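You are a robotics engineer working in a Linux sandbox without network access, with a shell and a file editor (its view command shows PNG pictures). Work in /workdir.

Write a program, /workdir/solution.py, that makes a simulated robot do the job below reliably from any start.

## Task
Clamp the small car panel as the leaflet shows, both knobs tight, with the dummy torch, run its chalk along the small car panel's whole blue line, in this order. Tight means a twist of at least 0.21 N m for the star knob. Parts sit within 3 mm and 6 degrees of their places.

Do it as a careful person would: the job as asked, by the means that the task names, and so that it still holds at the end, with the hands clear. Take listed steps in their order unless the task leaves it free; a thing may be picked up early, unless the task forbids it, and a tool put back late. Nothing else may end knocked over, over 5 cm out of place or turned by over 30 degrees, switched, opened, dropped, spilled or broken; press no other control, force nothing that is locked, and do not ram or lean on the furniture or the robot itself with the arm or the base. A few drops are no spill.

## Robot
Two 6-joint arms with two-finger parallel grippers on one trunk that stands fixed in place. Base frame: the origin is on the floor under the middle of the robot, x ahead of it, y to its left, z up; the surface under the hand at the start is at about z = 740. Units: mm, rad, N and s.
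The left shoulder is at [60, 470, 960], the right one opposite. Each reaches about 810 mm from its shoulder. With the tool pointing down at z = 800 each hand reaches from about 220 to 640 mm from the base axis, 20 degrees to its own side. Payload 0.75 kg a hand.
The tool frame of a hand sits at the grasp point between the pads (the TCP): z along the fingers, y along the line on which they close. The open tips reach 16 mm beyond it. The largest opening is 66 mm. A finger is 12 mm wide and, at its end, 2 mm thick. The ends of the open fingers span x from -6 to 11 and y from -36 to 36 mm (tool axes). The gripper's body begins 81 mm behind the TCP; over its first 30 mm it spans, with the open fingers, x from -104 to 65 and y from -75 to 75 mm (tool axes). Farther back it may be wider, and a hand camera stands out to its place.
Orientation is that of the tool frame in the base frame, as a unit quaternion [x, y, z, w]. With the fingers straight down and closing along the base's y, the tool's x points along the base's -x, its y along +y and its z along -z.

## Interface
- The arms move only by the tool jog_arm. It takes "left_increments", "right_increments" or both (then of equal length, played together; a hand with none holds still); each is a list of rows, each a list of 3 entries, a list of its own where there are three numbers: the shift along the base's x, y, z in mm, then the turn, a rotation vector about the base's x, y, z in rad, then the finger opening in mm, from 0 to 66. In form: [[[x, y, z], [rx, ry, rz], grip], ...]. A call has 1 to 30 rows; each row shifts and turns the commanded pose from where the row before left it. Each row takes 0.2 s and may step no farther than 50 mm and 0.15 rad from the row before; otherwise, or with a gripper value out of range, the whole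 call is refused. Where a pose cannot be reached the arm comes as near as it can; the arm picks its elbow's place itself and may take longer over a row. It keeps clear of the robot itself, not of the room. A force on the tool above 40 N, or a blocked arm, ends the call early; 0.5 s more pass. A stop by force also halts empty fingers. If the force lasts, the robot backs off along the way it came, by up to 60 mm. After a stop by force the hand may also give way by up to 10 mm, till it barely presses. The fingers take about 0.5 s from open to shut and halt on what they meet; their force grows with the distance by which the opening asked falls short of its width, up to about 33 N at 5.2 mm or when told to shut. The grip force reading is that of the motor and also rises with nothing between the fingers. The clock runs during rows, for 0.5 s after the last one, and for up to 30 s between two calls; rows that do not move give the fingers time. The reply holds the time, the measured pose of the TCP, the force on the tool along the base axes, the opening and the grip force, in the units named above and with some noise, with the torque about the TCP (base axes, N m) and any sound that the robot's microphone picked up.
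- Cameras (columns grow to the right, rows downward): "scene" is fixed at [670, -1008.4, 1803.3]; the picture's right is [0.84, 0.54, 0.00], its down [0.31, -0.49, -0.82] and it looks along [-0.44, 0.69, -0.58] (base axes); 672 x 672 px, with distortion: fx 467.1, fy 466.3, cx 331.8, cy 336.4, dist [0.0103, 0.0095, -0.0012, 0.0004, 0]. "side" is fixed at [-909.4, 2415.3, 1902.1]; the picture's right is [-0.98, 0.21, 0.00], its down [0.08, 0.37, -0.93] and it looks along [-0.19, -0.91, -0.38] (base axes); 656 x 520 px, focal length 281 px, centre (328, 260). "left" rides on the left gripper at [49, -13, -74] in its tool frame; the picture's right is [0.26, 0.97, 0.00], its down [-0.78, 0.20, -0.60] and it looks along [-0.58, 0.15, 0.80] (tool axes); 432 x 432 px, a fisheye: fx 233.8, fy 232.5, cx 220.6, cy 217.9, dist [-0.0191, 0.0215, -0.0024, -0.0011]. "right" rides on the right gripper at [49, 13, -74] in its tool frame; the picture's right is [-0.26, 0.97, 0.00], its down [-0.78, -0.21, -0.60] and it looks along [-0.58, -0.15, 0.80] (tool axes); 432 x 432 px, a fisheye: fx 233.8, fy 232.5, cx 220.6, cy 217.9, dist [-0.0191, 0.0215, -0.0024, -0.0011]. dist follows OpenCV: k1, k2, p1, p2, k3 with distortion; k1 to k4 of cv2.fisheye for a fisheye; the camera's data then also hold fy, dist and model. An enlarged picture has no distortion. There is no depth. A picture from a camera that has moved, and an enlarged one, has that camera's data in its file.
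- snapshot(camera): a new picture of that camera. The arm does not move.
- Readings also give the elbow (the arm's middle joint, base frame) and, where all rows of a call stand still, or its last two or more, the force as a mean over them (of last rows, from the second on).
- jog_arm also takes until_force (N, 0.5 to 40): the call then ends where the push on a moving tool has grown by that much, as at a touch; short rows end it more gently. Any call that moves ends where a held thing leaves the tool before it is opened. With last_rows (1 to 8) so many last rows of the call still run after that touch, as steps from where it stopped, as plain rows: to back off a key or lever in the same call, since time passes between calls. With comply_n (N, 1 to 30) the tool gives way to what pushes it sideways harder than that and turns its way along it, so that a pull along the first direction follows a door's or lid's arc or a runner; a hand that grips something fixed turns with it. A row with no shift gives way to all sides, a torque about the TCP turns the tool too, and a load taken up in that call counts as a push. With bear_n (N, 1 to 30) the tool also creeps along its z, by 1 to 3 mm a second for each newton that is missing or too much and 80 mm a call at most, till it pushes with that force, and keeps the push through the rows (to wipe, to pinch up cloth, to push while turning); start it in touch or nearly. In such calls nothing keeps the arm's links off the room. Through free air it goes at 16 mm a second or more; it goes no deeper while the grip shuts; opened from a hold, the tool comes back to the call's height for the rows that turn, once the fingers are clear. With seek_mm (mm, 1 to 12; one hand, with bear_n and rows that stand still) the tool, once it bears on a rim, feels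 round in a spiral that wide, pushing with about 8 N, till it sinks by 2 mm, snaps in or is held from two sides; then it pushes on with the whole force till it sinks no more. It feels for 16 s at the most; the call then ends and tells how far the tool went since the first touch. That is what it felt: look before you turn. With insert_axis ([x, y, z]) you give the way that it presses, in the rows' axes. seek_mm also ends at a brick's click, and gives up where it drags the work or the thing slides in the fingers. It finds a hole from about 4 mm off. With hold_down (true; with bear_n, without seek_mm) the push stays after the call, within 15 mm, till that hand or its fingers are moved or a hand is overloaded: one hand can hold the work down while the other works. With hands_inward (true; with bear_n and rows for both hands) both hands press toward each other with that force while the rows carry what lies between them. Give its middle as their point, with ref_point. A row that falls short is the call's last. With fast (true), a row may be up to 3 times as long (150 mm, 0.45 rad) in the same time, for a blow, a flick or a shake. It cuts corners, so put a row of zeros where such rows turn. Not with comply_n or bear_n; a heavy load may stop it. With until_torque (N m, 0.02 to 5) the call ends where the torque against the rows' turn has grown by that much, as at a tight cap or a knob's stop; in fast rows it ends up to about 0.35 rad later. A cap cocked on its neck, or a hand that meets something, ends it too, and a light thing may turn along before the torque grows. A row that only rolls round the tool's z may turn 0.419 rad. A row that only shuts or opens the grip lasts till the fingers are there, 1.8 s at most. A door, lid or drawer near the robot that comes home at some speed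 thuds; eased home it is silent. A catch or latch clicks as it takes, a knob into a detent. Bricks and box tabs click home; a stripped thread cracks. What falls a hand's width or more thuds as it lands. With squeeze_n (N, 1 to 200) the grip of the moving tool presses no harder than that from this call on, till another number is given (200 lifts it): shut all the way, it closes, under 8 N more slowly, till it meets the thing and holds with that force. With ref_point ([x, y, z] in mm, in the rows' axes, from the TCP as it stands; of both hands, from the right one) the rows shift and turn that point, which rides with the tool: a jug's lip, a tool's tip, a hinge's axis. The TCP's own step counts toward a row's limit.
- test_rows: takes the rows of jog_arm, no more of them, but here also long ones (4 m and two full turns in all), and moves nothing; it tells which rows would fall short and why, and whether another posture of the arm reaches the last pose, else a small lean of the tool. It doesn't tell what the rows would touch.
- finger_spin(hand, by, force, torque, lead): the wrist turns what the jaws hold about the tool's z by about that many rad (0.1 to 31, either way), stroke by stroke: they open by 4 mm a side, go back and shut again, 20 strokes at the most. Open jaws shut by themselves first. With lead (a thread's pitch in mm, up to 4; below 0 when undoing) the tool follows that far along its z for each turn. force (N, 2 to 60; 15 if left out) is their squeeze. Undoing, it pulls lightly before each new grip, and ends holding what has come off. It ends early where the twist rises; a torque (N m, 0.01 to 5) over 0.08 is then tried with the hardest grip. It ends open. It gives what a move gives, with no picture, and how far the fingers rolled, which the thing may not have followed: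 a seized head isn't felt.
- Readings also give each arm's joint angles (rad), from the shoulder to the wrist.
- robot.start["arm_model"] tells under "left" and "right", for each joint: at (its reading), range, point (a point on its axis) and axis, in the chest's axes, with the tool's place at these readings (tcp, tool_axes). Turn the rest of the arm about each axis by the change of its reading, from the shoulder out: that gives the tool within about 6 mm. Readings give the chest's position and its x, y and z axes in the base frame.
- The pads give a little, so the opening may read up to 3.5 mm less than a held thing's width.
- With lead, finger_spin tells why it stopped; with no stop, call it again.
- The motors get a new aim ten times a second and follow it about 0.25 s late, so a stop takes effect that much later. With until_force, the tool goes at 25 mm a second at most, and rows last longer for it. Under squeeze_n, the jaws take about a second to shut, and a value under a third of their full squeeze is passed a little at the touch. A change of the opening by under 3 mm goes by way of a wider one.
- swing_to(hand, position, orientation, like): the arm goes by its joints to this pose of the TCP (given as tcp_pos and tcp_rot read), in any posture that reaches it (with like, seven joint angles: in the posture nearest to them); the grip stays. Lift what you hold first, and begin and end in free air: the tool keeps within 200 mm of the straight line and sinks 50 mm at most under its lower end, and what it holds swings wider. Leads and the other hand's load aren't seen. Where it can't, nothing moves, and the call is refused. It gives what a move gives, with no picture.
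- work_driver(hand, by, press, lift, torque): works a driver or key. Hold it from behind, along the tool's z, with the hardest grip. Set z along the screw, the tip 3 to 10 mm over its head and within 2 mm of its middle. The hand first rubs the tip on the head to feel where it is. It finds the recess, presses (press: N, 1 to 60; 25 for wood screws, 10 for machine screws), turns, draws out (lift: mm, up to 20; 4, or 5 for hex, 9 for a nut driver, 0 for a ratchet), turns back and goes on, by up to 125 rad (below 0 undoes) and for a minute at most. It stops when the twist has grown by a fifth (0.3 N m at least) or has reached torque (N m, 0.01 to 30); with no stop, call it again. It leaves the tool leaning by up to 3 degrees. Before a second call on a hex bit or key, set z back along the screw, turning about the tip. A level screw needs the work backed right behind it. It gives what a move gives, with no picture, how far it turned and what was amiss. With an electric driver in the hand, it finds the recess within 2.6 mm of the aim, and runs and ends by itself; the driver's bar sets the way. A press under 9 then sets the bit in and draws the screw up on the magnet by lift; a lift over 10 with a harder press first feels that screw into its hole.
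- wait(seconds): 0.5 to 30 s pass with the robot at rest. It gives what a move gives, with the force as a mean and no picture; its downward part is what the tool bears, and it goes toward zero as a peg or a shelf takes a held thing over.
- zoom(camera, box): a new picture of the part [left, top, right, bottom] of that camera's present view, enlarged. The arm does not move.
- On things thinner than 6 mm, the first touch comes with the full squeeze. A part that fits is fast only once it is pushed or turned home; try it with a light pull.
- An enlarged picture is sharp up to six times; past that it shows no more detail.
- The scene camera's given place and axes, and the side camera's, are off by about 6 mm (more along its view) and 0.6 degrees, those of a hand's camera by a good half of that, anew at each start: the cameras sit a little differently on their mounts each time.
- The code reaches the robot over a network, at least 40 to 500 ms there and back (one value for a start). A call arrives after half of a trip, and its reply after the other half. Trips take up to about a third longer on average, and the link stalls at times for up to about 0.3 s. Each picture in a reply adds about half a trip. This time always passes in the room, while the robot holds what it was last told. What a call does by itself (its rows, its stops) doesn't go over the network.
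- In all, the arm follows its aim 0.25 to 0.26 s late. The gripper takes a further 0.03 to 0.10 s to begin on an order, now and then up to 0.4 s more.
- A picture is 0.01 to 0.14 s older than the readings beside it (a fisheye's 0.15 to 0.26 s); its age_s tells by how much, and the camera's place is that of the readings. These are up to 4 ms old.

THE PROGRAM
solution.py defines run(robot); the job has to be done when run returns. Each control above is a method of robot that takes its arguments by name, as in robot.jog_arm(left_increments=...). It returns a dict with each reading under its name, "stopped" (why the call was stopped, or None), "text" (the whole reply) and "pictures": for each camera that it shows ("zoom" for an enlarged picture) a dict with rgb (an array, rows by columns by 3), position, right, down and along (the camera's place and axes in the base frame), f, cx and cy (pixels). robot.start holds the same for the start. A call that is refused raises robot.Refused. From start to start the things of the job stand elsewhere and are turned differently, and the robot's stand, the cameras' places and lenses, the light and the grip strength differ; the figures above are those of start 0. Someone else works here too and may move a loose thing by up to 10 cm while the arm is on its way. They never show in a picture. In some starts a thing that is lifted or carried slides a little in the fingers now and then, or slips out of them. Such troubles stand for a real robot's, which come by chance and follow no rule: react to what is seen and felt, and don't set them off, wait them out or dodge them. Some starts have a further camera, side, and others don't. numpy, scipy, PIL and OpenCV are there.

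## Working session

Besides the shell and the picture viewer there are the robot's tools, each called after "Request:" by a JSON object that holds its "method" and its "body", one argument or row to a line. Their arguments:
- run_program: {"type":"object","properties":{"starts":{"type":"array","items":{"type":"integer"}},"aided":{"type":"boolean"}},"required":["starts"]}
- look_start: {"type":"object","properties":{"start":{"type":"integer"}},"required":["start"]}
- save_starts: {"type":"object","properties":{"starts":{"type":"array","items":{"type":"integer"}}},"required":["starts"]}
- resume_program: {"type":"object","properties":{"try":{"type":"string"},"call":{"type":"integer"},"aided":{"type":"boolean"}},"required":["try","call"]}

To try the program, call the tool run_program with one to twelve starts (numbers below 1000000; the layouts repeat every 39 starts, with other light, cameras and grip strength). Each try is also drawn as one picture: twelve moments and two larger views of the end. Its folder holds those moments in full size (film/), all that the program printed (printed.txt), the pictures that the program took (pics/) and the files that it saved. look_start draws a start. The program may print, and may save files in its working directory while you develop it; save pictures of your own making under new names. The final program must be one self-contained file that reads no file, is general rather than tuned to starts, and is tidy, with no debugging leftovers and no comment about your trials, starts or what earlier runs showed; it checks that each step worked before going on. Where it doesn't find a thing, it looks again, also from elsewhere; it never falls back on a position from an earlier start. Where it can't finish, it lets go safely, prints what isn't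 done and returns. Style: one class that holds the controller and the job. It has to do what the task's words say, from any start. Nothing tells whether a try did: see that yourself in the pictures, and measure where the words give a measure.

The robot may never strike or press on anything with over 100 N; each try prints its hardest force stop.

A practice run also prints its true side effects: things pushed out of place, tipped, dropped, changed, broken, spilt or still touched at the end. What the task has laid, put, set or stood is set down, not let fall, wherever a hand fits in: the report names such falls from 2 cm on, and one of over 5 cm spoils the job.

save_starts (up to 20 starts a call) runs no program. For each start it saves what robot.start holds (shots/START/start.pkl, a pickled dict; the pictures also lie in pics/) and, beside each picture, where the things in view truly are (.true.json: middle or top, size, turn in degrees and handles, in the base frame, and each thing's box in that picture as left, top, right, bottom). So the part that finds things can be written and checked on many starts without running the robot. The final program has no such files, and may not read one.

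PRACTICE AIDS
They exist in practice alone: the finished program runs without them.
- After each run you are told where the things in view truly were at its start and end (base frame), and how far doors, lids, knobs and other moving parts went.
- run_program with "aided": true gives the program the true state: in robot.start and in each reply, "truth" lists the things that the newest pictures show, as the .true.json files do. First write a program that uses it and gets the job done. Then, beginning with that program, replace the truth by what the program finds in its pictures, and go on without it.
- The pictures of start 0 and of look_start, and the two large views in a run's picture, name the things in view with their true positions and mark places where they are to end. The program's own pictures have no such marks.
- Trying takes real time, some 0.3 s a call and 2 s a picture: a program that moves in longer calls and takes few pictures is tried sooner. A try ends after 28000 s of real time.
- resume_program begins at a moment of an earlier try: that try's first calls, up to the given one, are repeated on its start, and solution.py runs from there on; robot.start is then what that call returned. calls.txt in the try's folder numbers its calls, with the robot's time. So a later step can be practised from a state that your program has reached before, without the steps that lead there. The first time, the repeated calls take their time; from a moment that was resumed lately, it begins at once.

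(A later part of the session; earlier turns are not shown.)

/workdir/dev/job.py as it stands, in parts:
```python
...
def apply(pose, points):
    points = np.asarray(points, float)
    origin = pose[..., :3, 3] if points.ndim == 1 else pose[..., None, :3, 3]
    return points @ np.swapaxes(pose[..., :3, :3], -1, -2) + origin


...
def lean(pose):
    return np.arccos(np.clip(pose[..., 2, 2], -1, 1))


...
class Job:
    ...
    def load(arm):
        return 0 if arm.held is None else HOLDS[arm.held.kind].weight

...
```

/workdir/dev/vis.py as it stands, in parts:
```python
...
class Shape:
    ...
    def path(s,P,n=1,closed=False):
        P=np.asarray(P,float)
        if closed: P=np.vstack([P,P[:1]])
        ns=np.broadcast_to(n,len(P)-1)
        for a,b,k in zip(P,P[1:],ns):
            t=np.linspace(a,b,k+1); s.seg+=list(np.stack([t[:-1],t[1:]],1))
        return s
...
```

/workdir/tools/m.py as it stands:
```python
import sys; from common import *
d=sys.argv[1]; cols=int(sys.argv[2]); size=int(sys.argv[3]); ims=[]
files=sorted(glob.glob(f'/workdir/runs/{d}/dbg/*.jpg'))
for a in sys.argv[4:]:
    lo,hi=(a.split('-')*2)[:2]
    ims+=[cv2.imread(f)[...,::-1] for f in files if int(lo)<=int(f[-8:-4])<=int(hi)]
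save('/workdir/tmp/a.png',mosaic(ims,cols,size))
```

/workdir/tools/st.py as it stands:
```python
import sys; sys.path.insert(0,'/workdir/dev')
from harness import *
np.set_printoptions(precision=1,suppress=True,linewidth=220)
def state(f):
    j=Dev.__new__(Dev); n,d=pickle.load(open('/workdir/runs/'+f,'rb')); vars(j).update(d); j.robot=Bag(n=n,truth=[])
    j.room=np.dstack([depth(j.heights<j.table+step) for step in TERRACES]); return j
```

```bash
cd /workdir/tools; cat > tr.py <<'EOF'
# truth of the held thing vs. estimate, for the pickles of a run between two calls
from st import *
d,a,b,name=sys.argv[1],int(sys.argv[2]),int(sys.argv[3]),sys.argv[4]
for f in sorted(glob.glob(f'/workdir/runs/{d}/dbg/*.pkl')):
    n=int(os.path.basename(f)[:4])
    if a<=n<=b:
        D=pickle.load(open(f,'rb'))
        if D['kind'] not in SHAPES: continue
        m=apply(D['sight'].pose,SHAPES[D['kind']].middle); T=[t for t in D['truth'] if name in t['name']]
        t=min(T,key=lambda t:norm(m-t['centre'])) if T else {}
        print(os.path.basename(f),m,round(np.degrees(lean(D['sight'].pose)),1),*[t.get(k) for k in('centre','yaw','tilt','foot_top_z')])
EOF
python3 tr.py 029_start4 159 271 rail; python3 m.py 029_start4 2 600 161-162 185 206
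```

```text
0159_held.pkl [351.4  65.2 772. ] 4.0 [348.0, 65.0, 772.0] -20.0 0 [760.0, 783.0]
0161_held.pkl [535.9 -98.4 839.1] 0.7 [532.0, -96.0, 839.0] -91.0 4 [827.0, 851.0]
0185_held.pkl [513.  -53.1 773. ] 3.0 [509.0, -50.0, 773.0] -91.0 4 [758.0, 788.0]
0197_held.pkl [513.1 -53.  773.3] 1.9 [509.0, -50.0, 773.0] -91.0 4 [759.0, 787.0]
0206_held.pkl [512.8 -53.  776.3] 0.9 [509.0, -50.0, 776.0] -91.0 3 [763.0, 789.0]
0216_held.pkl [512.5 -52.6 776.7] 1.4 [508.0, -50.0, 777.0] -91.0 3 [764.0, 790.0]
0221_held.pkl [512.2 -52.8 775.1] 0.7 [509.0, -50.0, 775.0] -91.0 3 [762.0, 787.0]
0230_held.pkl [512.2 -52.4 777.2] 1.5 [508.0, -50.0, 777.0] -92.0 3 [764.0, 790.0]
0236_held.pkl [512.4 -52.8 775.9] 0.1 [508.0, -50.0, 776.0] -91.0 3 [764.0, 787.0]
0241_held.pkl [512.6 -51.8 777.6] 0.7 [509.0, -49.0, 777.0] -92.0 3 [764.0, 790.0]
0246_held.pkl [512.6 -52.2 777.6] 0.7 [508.0, -50.0, 777.0] -91.0 3 [764.0, 790.0]
0256_held.pkl [512.5 -51.6 778.3] 0.6 [508.0, -49.0, 778.0] -92.0 3 [765.0, 790.0]
0262_held.pkl [512.5 -51.4 781.1] 1.9 [509.0, -49.0, 781.0] -92.0 4 [766.0, 795.0]
0270_held.pkl [512.6 -51.4 781.6] 2.3 [509.0, -49.0, 781.0] -92.0 4 [766.0, 797.0]
```

View /workdir/tmp/a.png

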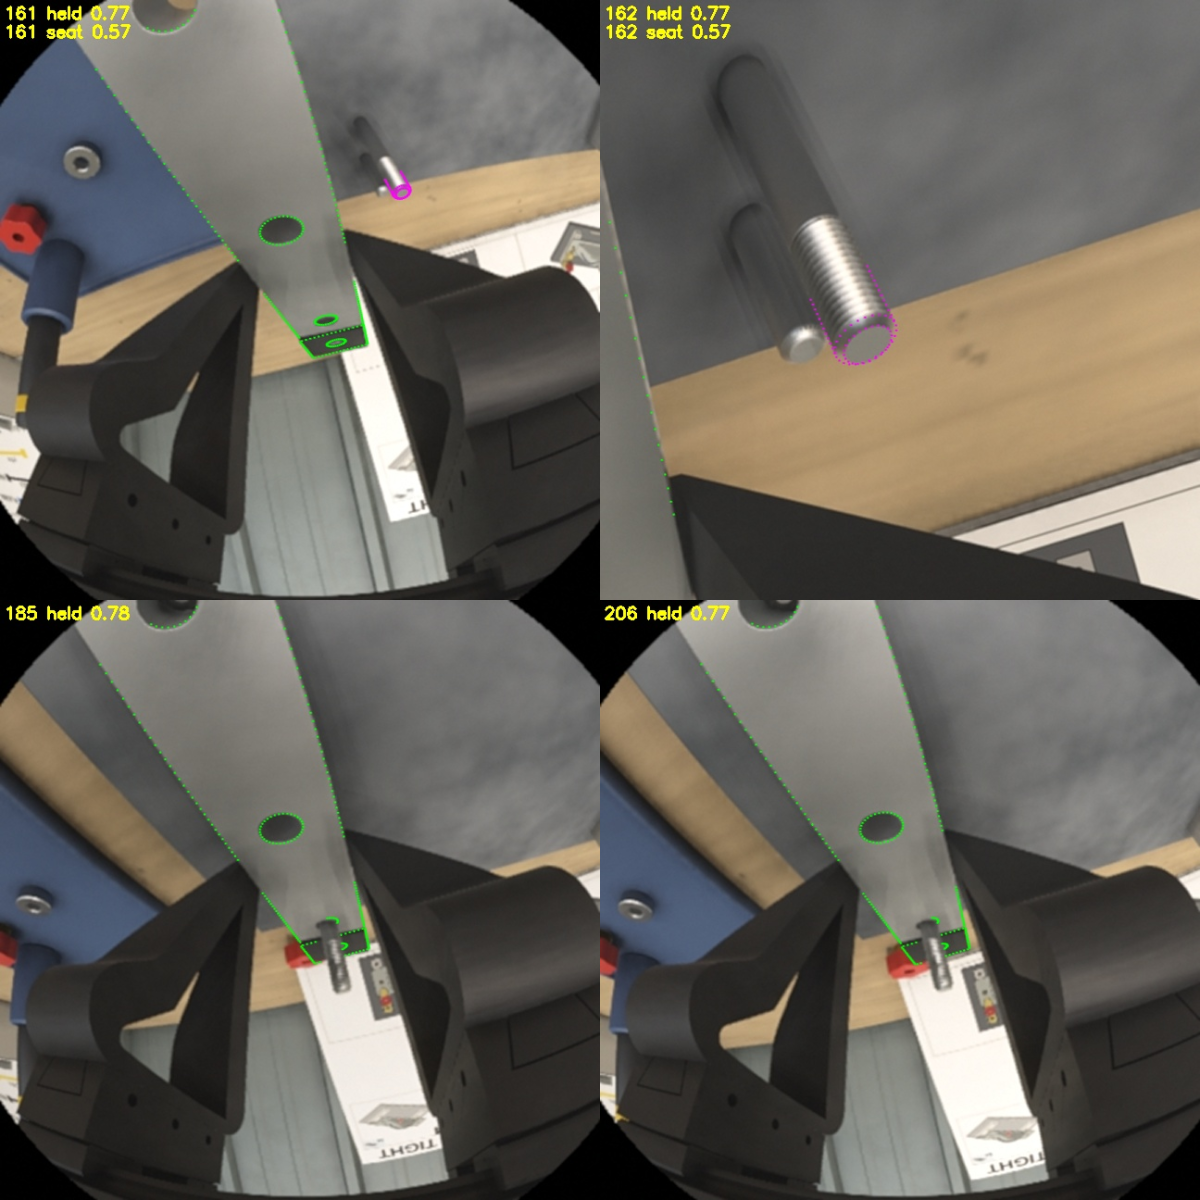

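```bash
cd /workdir/tools; cat > sm.py <<'EOF'
# one line per run: plan (arm, tilt/cost) and heights after each peck
import sys,re,glob
for d in sorted(glob.glob('/workdir/runs/%s_*'%sys.argv[1]),key=lambda d:int(d.split('start')[1])):
    o=[d.split('start')[1]+':']
    for l in open(d+'/log.txt'):
        w=l.split(); b=re.findall(r'\[([^\]]*)\]',l)
        if '== plan' in l: o.append('| %s%s%s/%s%s'%(w[4][:3],w[5][0].upper(),w[8],w[6],'>' if w[-1]=='False' else ''))
        elif 'inserted' in l: o.append('%.0f'%float(b[0].split()[2]))
        elif ' inspect ' in l and b:
            v=[float(x) for x in b[0].split()]
            if float(w[4])<.55 or max(map(abs,v[:3]))>3: o.append('INSPECT %s %s'%(w[4],v[:3]))
        elif ' guide ' in l and float(w[3])<.5: o.append('GUIDE'+w[3])
        elif 'STOP' in l: o.append('STOP'+w[0])
        elif 'tight:' in l: o.append('| tight '+' '.join(w[3:]))
        elif 'chalked' in l and w[0].isdigit(): o.append('blue%d'%w[4].count('.'))
        elif 'again' in l or 'Error' in l and 'raise' not in l or l.startswith(('Not','Done')): o.append('{%s}'%l.strip()[:60])
        if w and w[0].isdigit(): last=w[1]
    print(*o,'t='+last)
EOF
python3 sm.py 029 | sed 's/STOP\[[0-9]*\]//g'; for k in rail pin panel strap collar knob; do echo $k; grep -h -A1 gripped ../runs/029_*/log.txt | grep "held $k" | python3 -c "
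import sys,re,numpy as np
L=list(sys.stdin); A=np.array([[float(x) for x in re.findall(r'\[([^\]]*)\]',l)[0].split()] for l in L])
print(' z',np.sort(A[:,2])); print(' tilt',np.sort(np.hypot(A[:,3],A[:,4])).round(0)); print(' score',min(float(l.split()[4]) for l in L))"; done
```

```text
1: | raiL7/0.1 39 39 9 2 | raiL7/3.2> | raiR48/0.5 61 0 | pinL28/2.7 {the pin is not where it was; trying again} | pinL48/7.2> | pinL0/1.0 {the pin is not where it was; trying again} | pinL28/2.8 20 4 4 4 4 4 5 5 5 5 5 5 {RuntimeError: insert} t=445
3: | raiL14/0.1 -1 | raiL-21/4.5> | raiR42/0.7 1 | pinL0/1.1 1 | pinR14/1.7 0 | panL35/0.2 14 0 | strR28/0.6 0 | strR7/3.0> | strL28/0.1 -1 | colR21/2.1 -0 | colR0/3.3> | colL28/0.1 -2 | knoL21/0.0 8 8 0 | knoR28/0.1 9 1            {LookupError: the fingers missed the knob} t=1305
4: | raiL14/0.0 38 29 1 | raiL7/2.7> | raiR28/0.1 8 8 9 9 9 10 9 10 10 11 16 17 {RuntimeError: insert} t=406
5: | raiL35/0.9 -0 | raiL-28/3.9> | raiR14/0.0 0 | pinR7/1.3 0 INSPECT 0.43 [-1.7, -0.4, 1.4] | pinL55/7.9> | pinL21/2.2 16 20 20 19 21 20 20 21 20 19 20 19 {RuntimeError: insert} t=596
7: | raiL14/0.1 GUIDE0.48 37 -1 | raiL7/2.8> | raiR28/0.1 58 58 0 | pinL0/1.0 -1 | pinL35/3.4 19 0 | panL28/0.1 GUIDE0.44 -1 | strR-35/1.6 0 | strR7/2.7> | strL21/0.0 -1 | colR28/2.4 -0 | colL-7/4.0 20 -1 | knoR35/0.2 8 9 -0 | knoR55/19.9> | knoL21/0.0 8 8 8 10 -1          {LookupError: the fingers missed the knob} t=1680
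8: | raiL-28/1.3 -1 | raiL14/5.6> | raiR48/3.1 GUIDE0.41 30 2 | pinL28/2.7 1 | pinL21/8.1> | pinR55/5.5 18 21 20 21 19 20 20 18 18 20 20 19 {RuntimeError: insert} t=505
15: | raiL35/0.2 {the rail is not where it was; trying again} | raiL35/0.5 -1 | raiR0/0.5 28 -1 | pinR0/1.0 1 | pinL21/2.1 -4 INSPECT 0.37 [-0.4, 0.6, -2.5] | panL48/1.3  {the panel left the fingers; trying again} | panL41/2.7 1 | strR14/0.4 -1 | strR-7/3.4> | strL42/0.5 -1 | colR14/0.1  {the collar left the fingers; trying again} | colR-7/2.1 -1 | colR0/5.1> | colL35/2.8 GUIDE0.47 22 -0 | knoR21/0.0 10 -1 | knoR28/2.8> | knoL35/0.2 GUIDE0.47 -1     {LookupError: the fingers missed the knob} t=1532
17: | raiL14/0.0 1 | raiL-34/4.5 61 58 58 58 58 58 58 58 58 58 58 58 {RuntimeError: insert} t=364
rail
 z [-1.5 -1.  -0.9 -0.9 -0.8 -0.6 -0.5 -0.2 -0.1 -0.1 -0.  -0.   0.1  0.2
  0.3  0.3  0.3  0.6  0.6  1.5  2.4  2.5]
 tilt [0. 0. 0. 0. 0. 0. 1. 1. 1. 1. 1. 2. 2. 3. 3. 3. 4. 4. 4. 7. 8. 8.]
 score 0.56
pin
 z [-2.1 -1.9 -1.4 -1.2 -0.8 -0.2  0.1  0.3  0.4  1.1  1.4  2.1  2.3  2.5]
 tilt [1. 1. 2. 2. 2. 2. 2. 2. 3. 4. 4. 6. 6. 7.]
 score 0.63
panel
 z [-4.8 -2.8 -0.   0.2]
 tilt [0. 1. 5. 9.]
 score 0.76
strap
 z [-1.  -0.5 -0.3 -0.3 -0.2 -0.2 -0.   0.1  0.2]
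 tilt [0. 0. 0. 0. 0. 0. 1. 2. 2.]
 score 0.65
collar
 z [-4.6 -1.8 -1.1 -1.1 -0.6 -0.5 -0.4 -0.2  0.2]
 tilt [0. 1. 1. 1. 1. 1. 2. 2. 8.]
 score 0.53
knob
 z [-1.1 -1.  -0.8 -0.4 -0.3 -0.2 -0.  -0. ]
 tilt [0. 0. 1. 1. 1. 1. 1. 1.]
 score 0.71
```

```bash
cd /workdir && wc -l src/* && cat src/1_geom.py src/2_shapes.py
```

```text
  190 src/1_geom.py
  228 src/2_shapes.py
  161 src/3_vision.py
  122 src/4_maps.py
  122 src/5_motion.py
   84 src/6_calib.py
  122 src/7_find.py
  103 src/8_plan.py
  333 src/90_hands.py
   58 src/92_knob.py
   94 src/93_chalk.py
 1617 total
"""Clamp the small car panel in the trim jig, then chalk its blue line.

Lengths are in mm and angles in rad. A pose is a 4 x 4 matrix; most helpers also take stacks of poses.
"""
from types import SimpleNamespace as Bag

import cv2
import numpy as np
from scipy.spatial import ConvexHull
from scipy.spatial.transform import Rotation

X, Y, Z = range(3)
norm = np.linalg.norm
inv = np.linalg.inv


# ---------------------------------------------------------------- poses

def shift(x=0.0, y=0.0, z=0.0):
    point = np.stack(np.broadcast_arrays(x, y, z), -1)
    pose = np.tile(np.eye(4), point.shape[:-1] + (1, 1))
    pose[..., :3, 3] = point
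    return pose


def turn(axis, angle):
    pose = np.tile(np.eye(4), np.shape(angle) + (1, 1))
    i, j = (axis + 1) % 3, (axis + 2) % 3
    pose[..., i, i] = pose[..., j, j] = np.cos(angle)
    pose[..., j, i] = np.sin(angle)
    pose[..., i, j] = -np.sin(angle)
    return pose


def twist(six):
    """The pose of a shift and a rotation vector."""
    pose = shift(*six[:3])
    pose[:3, :3] = Rotation.from_rotvec(six[3:]).as_matrix()
    return pose


def untwist(pose):
    return np.r_[pose[:3, 3], Rotation.from_matrix(pose[:3, :3]).as_rotvec()]


def gap(start, end):
    """The shift and the turn, in base axes, that lead from one pose to another."""
    return np.r_[end[:3, 3] - start[:3, 3], untwist(end @ inv(start))[3:]]


def nudged(pose, six):
    """The pose after a shift and a turn about its own origin, both in base axes."""
    return shift(*pose[:3, 3]) @ twist(six) @ shift(*-pose[:3, 3]) @ pose


def apply(pose, points):
    points = np.asarray(points, float)
    origin = pose[..., :3, 3] if points.ndim == 1 else pose[..., None, :3, 3]
    return points @ np.swapaxes(pose[..., :3, :3], -1, -2) + origin


def heading(pose):
    return np.arctan2(pose[..., 1, 0], pose[..., 0, 0])


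def lean(pose):
    return np.arccos(np.clip(pose[..., 2, 2], -1, 1))


def upright(pose):
    return shift(*pose[:3, 3]) @ turn(Z, heading(pose))


def spread(slide, swing, frame=np.eye(4)):
    """The covariance of a pose that may slide along and swing about the axes of a frame."""
    axes = frame[:3, :3]
    lever = np.block([[axes, np.cross(frame[:3, 3], axes.T).T], [np.zeros((3, 3)), axes]])
    return lever @ np.diag(np.r_[np.ones(3) * slide, np.ones(3) * swing] ** 2) @ lever.T


def grid(*axes):
    return [values.ravel() for values in np.meshgrid(*axes, indexing='ij')]


def around(count):
    return np.arange(count) * 2 * np.pi / count


# ---------------------------------------------------------------- arms

UPPER_ARM, FOREARM, HAND = 305.85, 300.0, 199.7
PINCH = shift(3.4, 0, 14.5)  # where the fingertips meet, in the tool frame
OPEN, REACH = 66.0, 593.0
FLAWS = [0.018, 0.012, 0.012, 0.04, 0.04, 0.045, 0.02, 0.04]  # usual sizes of what joint_error takes


def forward(arm, joints):
    """The tool pose for waist, shoulder, elbow, forearm roll, wrist pitch and wrist roll."""
    q = np.moveaxis(joints, -1, 0)
    return (shift(*arm.shoulder) @ turn(Z, q[0]) @ turn(Y, q[1]) @ shift(z=UPPER_ARM) @ turn(Y, q[2])
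            @ shift(z=FOREARM) @ turn(Z, q[3]) @ turn(Y, q[4]) @ turn(Z, q[5]) @ shift(z=HAND))


def wrist(arm, tool):
    return apply(tool, [0, 0, -HAND]) - arm.shoulder


def inverse(arm, tool):
    """The joints for a tool pose; beyond its reach the arm points straight at it."""
    x, y, z = np.moveaxis(wrist(arm, tool), -1, 0)
    bend = np.arccos(np.clip((x * x + y * y + z * z - UPPER_ARM ** 2 - FOREARM ** 2) / (2 * UPPER_ARM * FOREARM), -1, 1))
    waist = np.arctan2(y, x)
    dip = np.arctan2(np.hypot(x, y), z) - np.arctan2(FOREARM * np.sin(bend), UPPER_ARM + FOREARM * np.cos(bend))
    rest = turn(Y, -dip - bend) @ turn(Z, -waist) @ tool
    return np.stack([waist, dip, bend, np.arctan2(rest[..., 1, 2], rest[..., 0, 2]), lean(rest),
                     np.arctan2(rest[..., 2, 1], -rest[..., 2, 0])], -1)


def levers(joints):
    """How far the wrist stands out from the shoulder and from the elbow, in metres."""
    outer = FOREARM * np.sin(joints[..., 1] + joints[..., 2]) / 1000
    return UPPER_ARM * np.sin(joints[..., 1]) / 1000 + outer, outer


def joint_error(flaws, joints):
    """True minus read joints: six offsets, and the give of shoulder and elbow under their load."""
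    error = flaws[..., :6] + 0 * joints
    error[..., 1:3] += flaws[..., 6:] * np.stack(levers(joints), -1)
    return error


def true_tool(arm, read, flaws):
    joints = inverse(arm, read)
    return forward(arm, joints + joint_error(flaws, joints))


def motor_joints(arm, tool):
    """The joint readings at which the tool truly has this pose."""
    joints = inverse(arm, tool)
    return joints - joint_error(arm.flaws, joints)


def lead(joints, sense, load):
    """How far each motor's aim must lie ahead of a joint that moves in this sense, for weight and friction."""
    inner, outer = levers(joints)
    weight = np.array([0, (0.045 + load / 265) * inner, 0.0105 + load / 130 * outer, 0, 0.003, 0])
    friction = np.array([0.004, 0.002 + 0.026 * inner, 0.002 + 0.028 * outer, 0, 0, 0])
    return friction * sense - weight


def facing(arm, point, tilt, side=0.0, roll=0.0):
    """A tool pose at a point with the fingers down, tilted away from the shoulder."""
    waist = np.arctan2(point[1] - arm.shoulder[1], point[0] - arm.shoulder[0])
    return shift(*point) @ turn(Z, waist) @ turn(Y, np.pi - tilt) @ turn(X, side) @ turn(Z, roll)


def strain(arm, tool):
    """How awkward tool poses are for an arm; infinite where it cannot work."""
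    q = np.abs(np.moveaxis(inverse(arm, tool), -1, 0))
    place = wrist(arm, tool)
    total = 2 * np.maximum((norm(place, axis=-1) - 565) / (REACH - 565), 0) ** 2
    for value, easy, limit in ((norm(place, axis=-1), 540, REACH), (-norm(place[..., :2], axis=-1), -230, -150),
                               (q[1], 1.3, 1.39), (q[3], 1.0, 2.2), (-q[4], -0.5, -0.2), (q[4], 1.5, 2.0),
                               (q[5], 2.3, 2.9)):
        excess = np.maximum(value - easy, 0) / (limit - easy)
        total = total + np.where(excess < 1, excess ** 2, np.inf)
    return total


def within_reach(arm, tool, limit=REACH):
    place = wrist(arm, tool)
    return shift(*place * min(limit / norm(place) - 1, 0)) @ tool


def hand_balls(opening):
    """Balls (x, y, z, radius) in the tool frame that cover a hand, with a margin round its body."""
    balls = [(50, 0, -92, 30), (-60, 0, -114, 32), (-86, 0, -114, 31), (0, 0, -150, 50), (0, 0, -200, 55)]
    balls += [(x, y, -102, 30) for x in (-12, 12) for y in (-55, -20, 20, 55)]
    for xs, y, z, radius in (((-1, 3.4, 8), 1, 15, 1.2), ((-3, 9), 3, 7, 3), ((-4, 9), 5.5, -3, 5),
                             ((-7, 10), 9, -17, 8), ((-8, 14), 14, -42, 14), ((-10, 16), 22, -65, 22)):
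        balls += [(x, side * (opening / 2 + y), z, radius) for x in xs for side in (-1, 1)]
    return np.array(balls)


def forearm_points(arm, tools):
    joints = inverse(arm, tools)
    joints[..., 3:] = 0
    return apply(forward(arm, joints), [[0, 0, -HAND - back] for back in (60, 120, 180)])


# ---------------------------------------------------------------- shapes
# A shape has edges that show in a picture, cones whose outline shows, and convex solids that hide and block.

def circle(x, y, radius, count):
    return np.c_[x + radius * np.cos(around(count)), y + radius * np.sin(around(count))]


def box(x0, x1, y0, y1):
    return np.array([[x0, y0], [x1, y0], [x1, y1], [x0, y1]], float)


def level(outline, z):
    return np.c_[outline, np.full(len(outline), z)]


def edge(points, step=1.0):
    pieces = []
        marks = np.linspace(a, b, max(round(norm(np.subtract(a, b)) / step), 1) + 1)
        pieces += [('edge', piece) for piece in zip(marks, marks[1:])]
    return pieces


def rim(outline, z, step=1.0):
    return edge(level(np.vstack([outline, outline[:1]]), z), step)


def ring(x, y, z, radius):
    count = int(12 + 4 * radius)
    return rim(circle(x, y, radius / np.cos(np.pi / count), count), z, 5)


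def solid(*layers):
    return [('solid', np.vstack(layers))]


def cone(x, y, z0, z1, r0, r1):
    return [('cone', (x, y, z0, z1, r0, r1))] + solid(level(circle(x, y, r0, 14), z0), level(circle(x, y, r1, 14), z1))


def prism(outline, z0, z1, step=1.0):
    uprights = [piece for x, y in outline for piece in edge([(x, y, z0), (x, y, z1)], step)]
    return rim(outline, z0, step) + rim(outline, z1, step) + uprights + solid(level(outline, z0), level(outline, z1))


def shape(pieces):
    edges, cones, solids = ([data for kind, data in pieces if kind == wanted] for wanted in ('edge', 'cone', 'solid'))
    corners = np.vstack(solids)
    middle = (corners.min(0) + corners.max(0)) / 2
    return Bag(edges=np.reshape(edges, (-1, 2, 3)), cones=cones, hulls=solids, corners=corners, middle=middle,
               radius=norm(corners - middle, axis=1).max(),
               solids=[np.unique(ConvexHull(points).equations.round(5), axis=0) for points in solids])


def finger_shape(opening):
    pieces = []
    for side in (-1, 1):
        def placed(points):
            return (np.array(points) + [0, opening / 2, 0]) * [1, side, 1]
        tip = placed([[-12.3, 2.9, -15], [-1.6, 0, 16.1], [8.3, 0, 16.1], [8.3, 1.7, 16.1], [14.75, 14.9, -15],
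                      [14.75, 2.9, -15], [-1.6, 1.7, 16.1], [-12.3, 14.9, -15]])
        waist = placed(level(box(-19, 21.5, 4.5, 23), -40))
        pieces += edge(tip[:5], 1.5) + solid(tip) + solid(tip[tip[:, 2] < 0], waist)
        pieces += solid(waist, placed(level(box(-23, 30, 5, 26), -48)), placed(level(box(-23, 29, 5, 26), -62)),
                        placed(level(box(-23, 23, 5, 26), -90)))
    return shape(pieces)


PLATE, RAIL_X, DOWEL_Y, PIN_Y, STUD_Y, POST_Y, STUD_TOP = 15.0, 102.0, -74.8, -15.0, 47.2, 73.2, 72.8
DOME_TOP, CHALK_RADIUS = 52.4, 3.0


def jig_shape():
    pieces = prism(box(-149.5, 149.5, -104.6, 104.6), 0, PLATE, 3) + rim(box(-35.25, 35.25, -95.4, -78.7), PLATE, 2)
    for x in (-RAIL_X, RAIL_X):
        for y, top, taper, tip in ((DOWEL_Y, 27, 3, 1.8), (POST_Y, 48, 3, 1.8), (STUD_Y, STUD_TOP, 0.9, 3.05)):
            pieces += cone(x, y, PLATE, top - taper, 3.95, 3.95)
            pieces += ring(x, y, PLATE, 3.95) + ring(x, y, top - taper, 3.95) + ring(x, y, top, tip)
        pieces += ring(x, STUD_Y, 53.3, 3.95)
    return shape(pieces)


def rail_shape():
    heel = box(-15, 15, 59.5, 89)
    return shape(prism(box(-15, 15, -89, 89), 0, 20, 2) + rim(heel, 22, 2) + solid(level(heel, 20), level(heel, 22))
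                 + ring(0, -74, 20, 4.7) + ring(0, -14.3, 20, 5.6) + ring(0, 48, 20, 4.7) + ring(0, 74, 22, 4.7))


def pin_shape():
    return shape(cone(0, 0, 0, 28, 5, 5) + cone(0, 0, 28, 36, 5, 2) + ring(0, 0, 0, 5) + ring(0, 0, 28, 5)
                 + ring(0, 0, 36, 2))


def blue_line(count, middle):
    """Points along the panel's blue line, given the pose of its middle, and the dome's normal at each."""
    x = np.linspace(-66.2, 66.2, count)
    normals = np.c_[72.6 * x / 70 ** 2, 0 * x, 1 + 0 * x] @ middle[:3, :3].T
    points = np.c_[x, 11 * np.sin(np.pi * x / 66.2), -36.3 * (x / 70) ** 2]
    return apply(middle, points), normals / norm(normals, axis=1)[:, None]


def dome(top):
    """The panel's dome and its blue line, with the middle of that at a height."""
    line, normals = blue_line(70, shift(z=top))
    across = np.cross(np.gradient(line, axis=0), normals)
    across *= 2 / norm(across, axis=1)[:, None]
    x, y = grid(np.linspace(-82, 82, 11), [-27, 27])
    return edge(line + across, 9) + edge(line - across, 9) + solid(np.c_[x, y, top - 2.4 - 48 * (x / 82) ** 2])


def panel_shape():
    half = np.array([[-115, -45], [115, -45], [124, -36], [124, 36]])
    flange = np.vstack([half, -half])
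    return shape(rim(flange, 2, 2) + rim(box(-82.15, 82.15, -28, 28), 2, 3) + ring(-RAIL_X, 0, 2, 5.9)
                 + ring(RAIL_X, 0, 2, 5.9) + solid(level(flange, 0), level(flange, 2)) + dome(DOME_TOP))


def strap_shape():
    outline = np.array([[-4.9, -41.5], [4.9, -41.5], [12, -28.6], [12, 41.5], [-12, 41.5], [-12, -28.6]])
    return shape(prism(outline, 0, 12, 1.5) + ring(0, 1.6, 12, 4.7) + ring(0, 27.6, 12, 4.7))


def collar_shape():
    return shape(cone(0, 0, 0, 7.3, 11, 11) + ring(0, 0, 0, 11) + ring(0, 0, 7.3, 11) + ring(0, 0, 8, 10.3)
                 + ring(0, 0, 8, 5.2))


def knob_shape():
    star = circle(0, 0, 15.4 + 1.25 * np.cos(6 * around(96)), 96)
    pieces = rim(star, 10, 5) + rim(star, 23, 5) + ring(0, 0, 23, 4.45) + cone(0, 0, 0, 10, 7.7, 7.7) + ring(0, 0, 0, 7.7)
    for outline in [circle(0, 0, 14.1, 12)] + [star[np.r_[-4:5:2, 44:53:2] + 16 * lobe] for lobe in range(3)]:
        pieces += solid(level(outline, 10), level(outline, 23))
    return shape(pieces)


def torch_shape():
    cones = ((0, 2.8, 0.8, 2.9), (2.8, 12.5, 2.9, 2.9), (12.5, 40.6, 3.9, 12.4), (40.6, 128.5, 12.4, 12.4))
    rings = ((0, 0.8), (2.8, 2.9), (12.5, 3.9), (50.5, 12.4), (112.1, 12.4), (122, 12.4), (128.5, 12.4), (130, 11))
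    return shape(sum([cone(0, 0, *sizes) for sizes in cones] + [ring(0, 0, *sizes) for sizes in rings], []))


def holder_shape():
    return shape(cone(0, 0, 0, 60, 18, 18) + ring(0, 0, 0, 18) + ring(0, 0, 60, 18) + ring(0, 0, 60, 14))


SHAPES = dict(jig=jig_shape(), rail=rail_shape(), pin=pin_shape(), panel=panel_shape(), strap=strap_shape(),
              collar=collar_shape(), knob=knob_shape(), torch=torch_shape(), holder=holder_shape())


# ---------------------------------------------------------------- parts

def stance(size, height, period=2 * np.pi, rest=np.eye(4)):
    """A way for a part to rest: the size and height of its coloured patch, and the turn that leaves it the same."""
    return Bag(size=size, height=height, period=period, rest=rest)


def lying(height, middle):
    return shift(-middle, 0, height) @ turn(Y, np.pi / 2)


# The first stance of a part is the upright one; from each other one it can be put in the one before.
PARTS = dict(panel=Bag(count=1, colour='grey', stances=[stance((248, 90), 3, np.pi)]),
             torch=Bag(count=1, colour='amber', stances=[stance((36, 36), 116, 0)]),
             rail=Bag(count=2, colour='grey', stances=[stance((32, 178), 13)]),
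             strap=Bag(count=2, colour='yellow', stances=[stance((24, 80), 8)]),
             knob=Bag(count=2, colour='red', stances=[stance((32, 32), 17, np.pi / 3)]),
             pin=Bag(count=2, colour='gold', stances=[stance((16, 16), 17, 0), stance((36, 12), 5, rest=lying(5, 17))]),
             collar=Bag(count=2, colour='grey', stances=[stance((20, 20), 6, 0)]))

# How each part is held: the width between the fingertips, where they may meet, their headings, how far the hand may
# lean sideways, how many turns of the part hold alike, and its weight (N).
ACROSS = [np.pi / 2, -np.pi / 2]
HOLDS = dict(panel=Bag(width=56, points=[(x, 0, 26) for x in (0, -35, 35)], yaws=[0], side=0.2, spins=2, weight=1.5),
             torch=Bag(width=25, points=[(0, 0, 105)], yaws=[0], side=0, spins=24, weight=0.7),
             rail=Bag(width=30, points=[(0, y, 12) for y in (5, -25, 35)], yaws=ACROSS, side=0.3, spins=1, weight=2.7),
             strap=Bag(width=24, points=[(0, y, 7) for y in (3, -17, 23)], yaws=ACROSS, side=0.3, spins=1, weight=0.6),
             knob=Bag(width=32, points=[(0, 0, 16)], yaws=[0], side=0.3, spins=24, weight=0.2),
             pin=Bag(width=10, points=[(0, 0, 24)], yaws=[0], side=0.2, spins=24, weight=0.2),
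             collar=Bag(width=22, points=[(0, 0, 5)], yaws=[0], side=0.12, spins=24, weight=0.2))

# What guides a part into its seat, each with its origin in the middle of its top.
STUD = shape(cone(0, 0, -12, -0.9, 3.95, 3.95) + ring(0, 0, -0.9, 3.95) + ring(0, 0, 0, 3.05))
SOCKET = shape(ring(0, 0, 0, 5.6) + solid(level(box(-9, 9, -9, 9), -1), level(box(-9, 9, -9, 9), 0)))
PINS = shape([piece for x in (-RAIL_X, RAIL_X) for piece in cone(x, 0, -16, -8, 5, 5) + cone(x, 0, -8, 0, 5, 2)
              + ring(x, 0, 0, 2) + ring(x, 0, -16, 5.3) + rim(box(x - 15, x + 15, -74.8, 73.7), -16, 6)])
LINE = shape(dome(0))
MOUTH = shape(cone(0, 0, -15, 0, 18, 18) + ring(0, 0, 0, 18) + ring(0, 0, 0, 14))

# Where each part sits on the jig (on its +x side), its guide, how far that stands above the seat, and the y of the
# hole that takes it.
SEATS = dict(rail=Bag(place=(RAIL_X, -0.8, PLATE), guide=STUD, entry=STUD_TOP - PLATE, hole=48),
             pin=Bag(place=(RAIL_X, PIN_Y, PLATE), guide=SOCKET, entry=20, hole=0),
             panel=Bag(place=(0, PIN_Y, 35), guide=PINS, entry=16, hole=0),
             strap=Bag(place=(RAIL_X, 45.6, 37), guide=STUD, entry=STUD_TOP - 37, hole=1.6),
             collar=Bag(place=(RAIL_X, STUD_Y, 49), guide=STUD, entry=STUD_TOP - 49, hole=0),
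             knob=Bag(place=(RAIL_X, STUD_Y, 64.5), guide=STUD, entry=STUD_TOP - 64.5, hole=0),
             torch=Bag(guide=MOUTH, entry=60, hole=0))
RELAY_COST = 2.5
WIGGLE = np.outer([1, 1, 0, -1, -1, 0], [0, 4, 0]).tolist() + np.outer([1, 1, 0, -1, -1, 0], [1.5, 0, 0]).tolist()
COLLAR_TOP, KNOB_GRIP, KNOB_GAPE, PITCH = 57.0, 15.0, 54.0, 1.25
TIGHT = 0.21  # N m


def grips(kind, leaning):
    """The tool poses, in a part's frame, that can hold it, and the cost of each."""
    hold = HOLDS[kind]
    sides = np.unique(hold.side * leaning * np.linspace(-1, 1, 5))
    index, yaw, side, tilt = grid(range(len(hold.points)), hold.yaws, sides, around(52))
    poses = shift(*np.array(hold.points)[index].T) @ turn(Z, yaw) @ turn(X, side) @ turn(Y, np.pi - tilt) @ inv(PINCH)
    return poses, 0.4 * (index > 0) + (side / 0.12) ** 2


def spins(kind):
    return turn(Z, around(HOLDS[kind].spins))


def gape(kind):
    """The opening with which the fingers go round a part."""
    return min(OPEN, HOLDS[kind].width + 12)


def settled(thing):
    """A loose thing's pose, put level unless it plainly leans."""
    rest = PARTS[thing.kind].stances[thing.stance].rest
    place = thing.pose @ inv(rest)
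    return thing.pose if lean(place) > 0.06 else upright(place) @ rest
```

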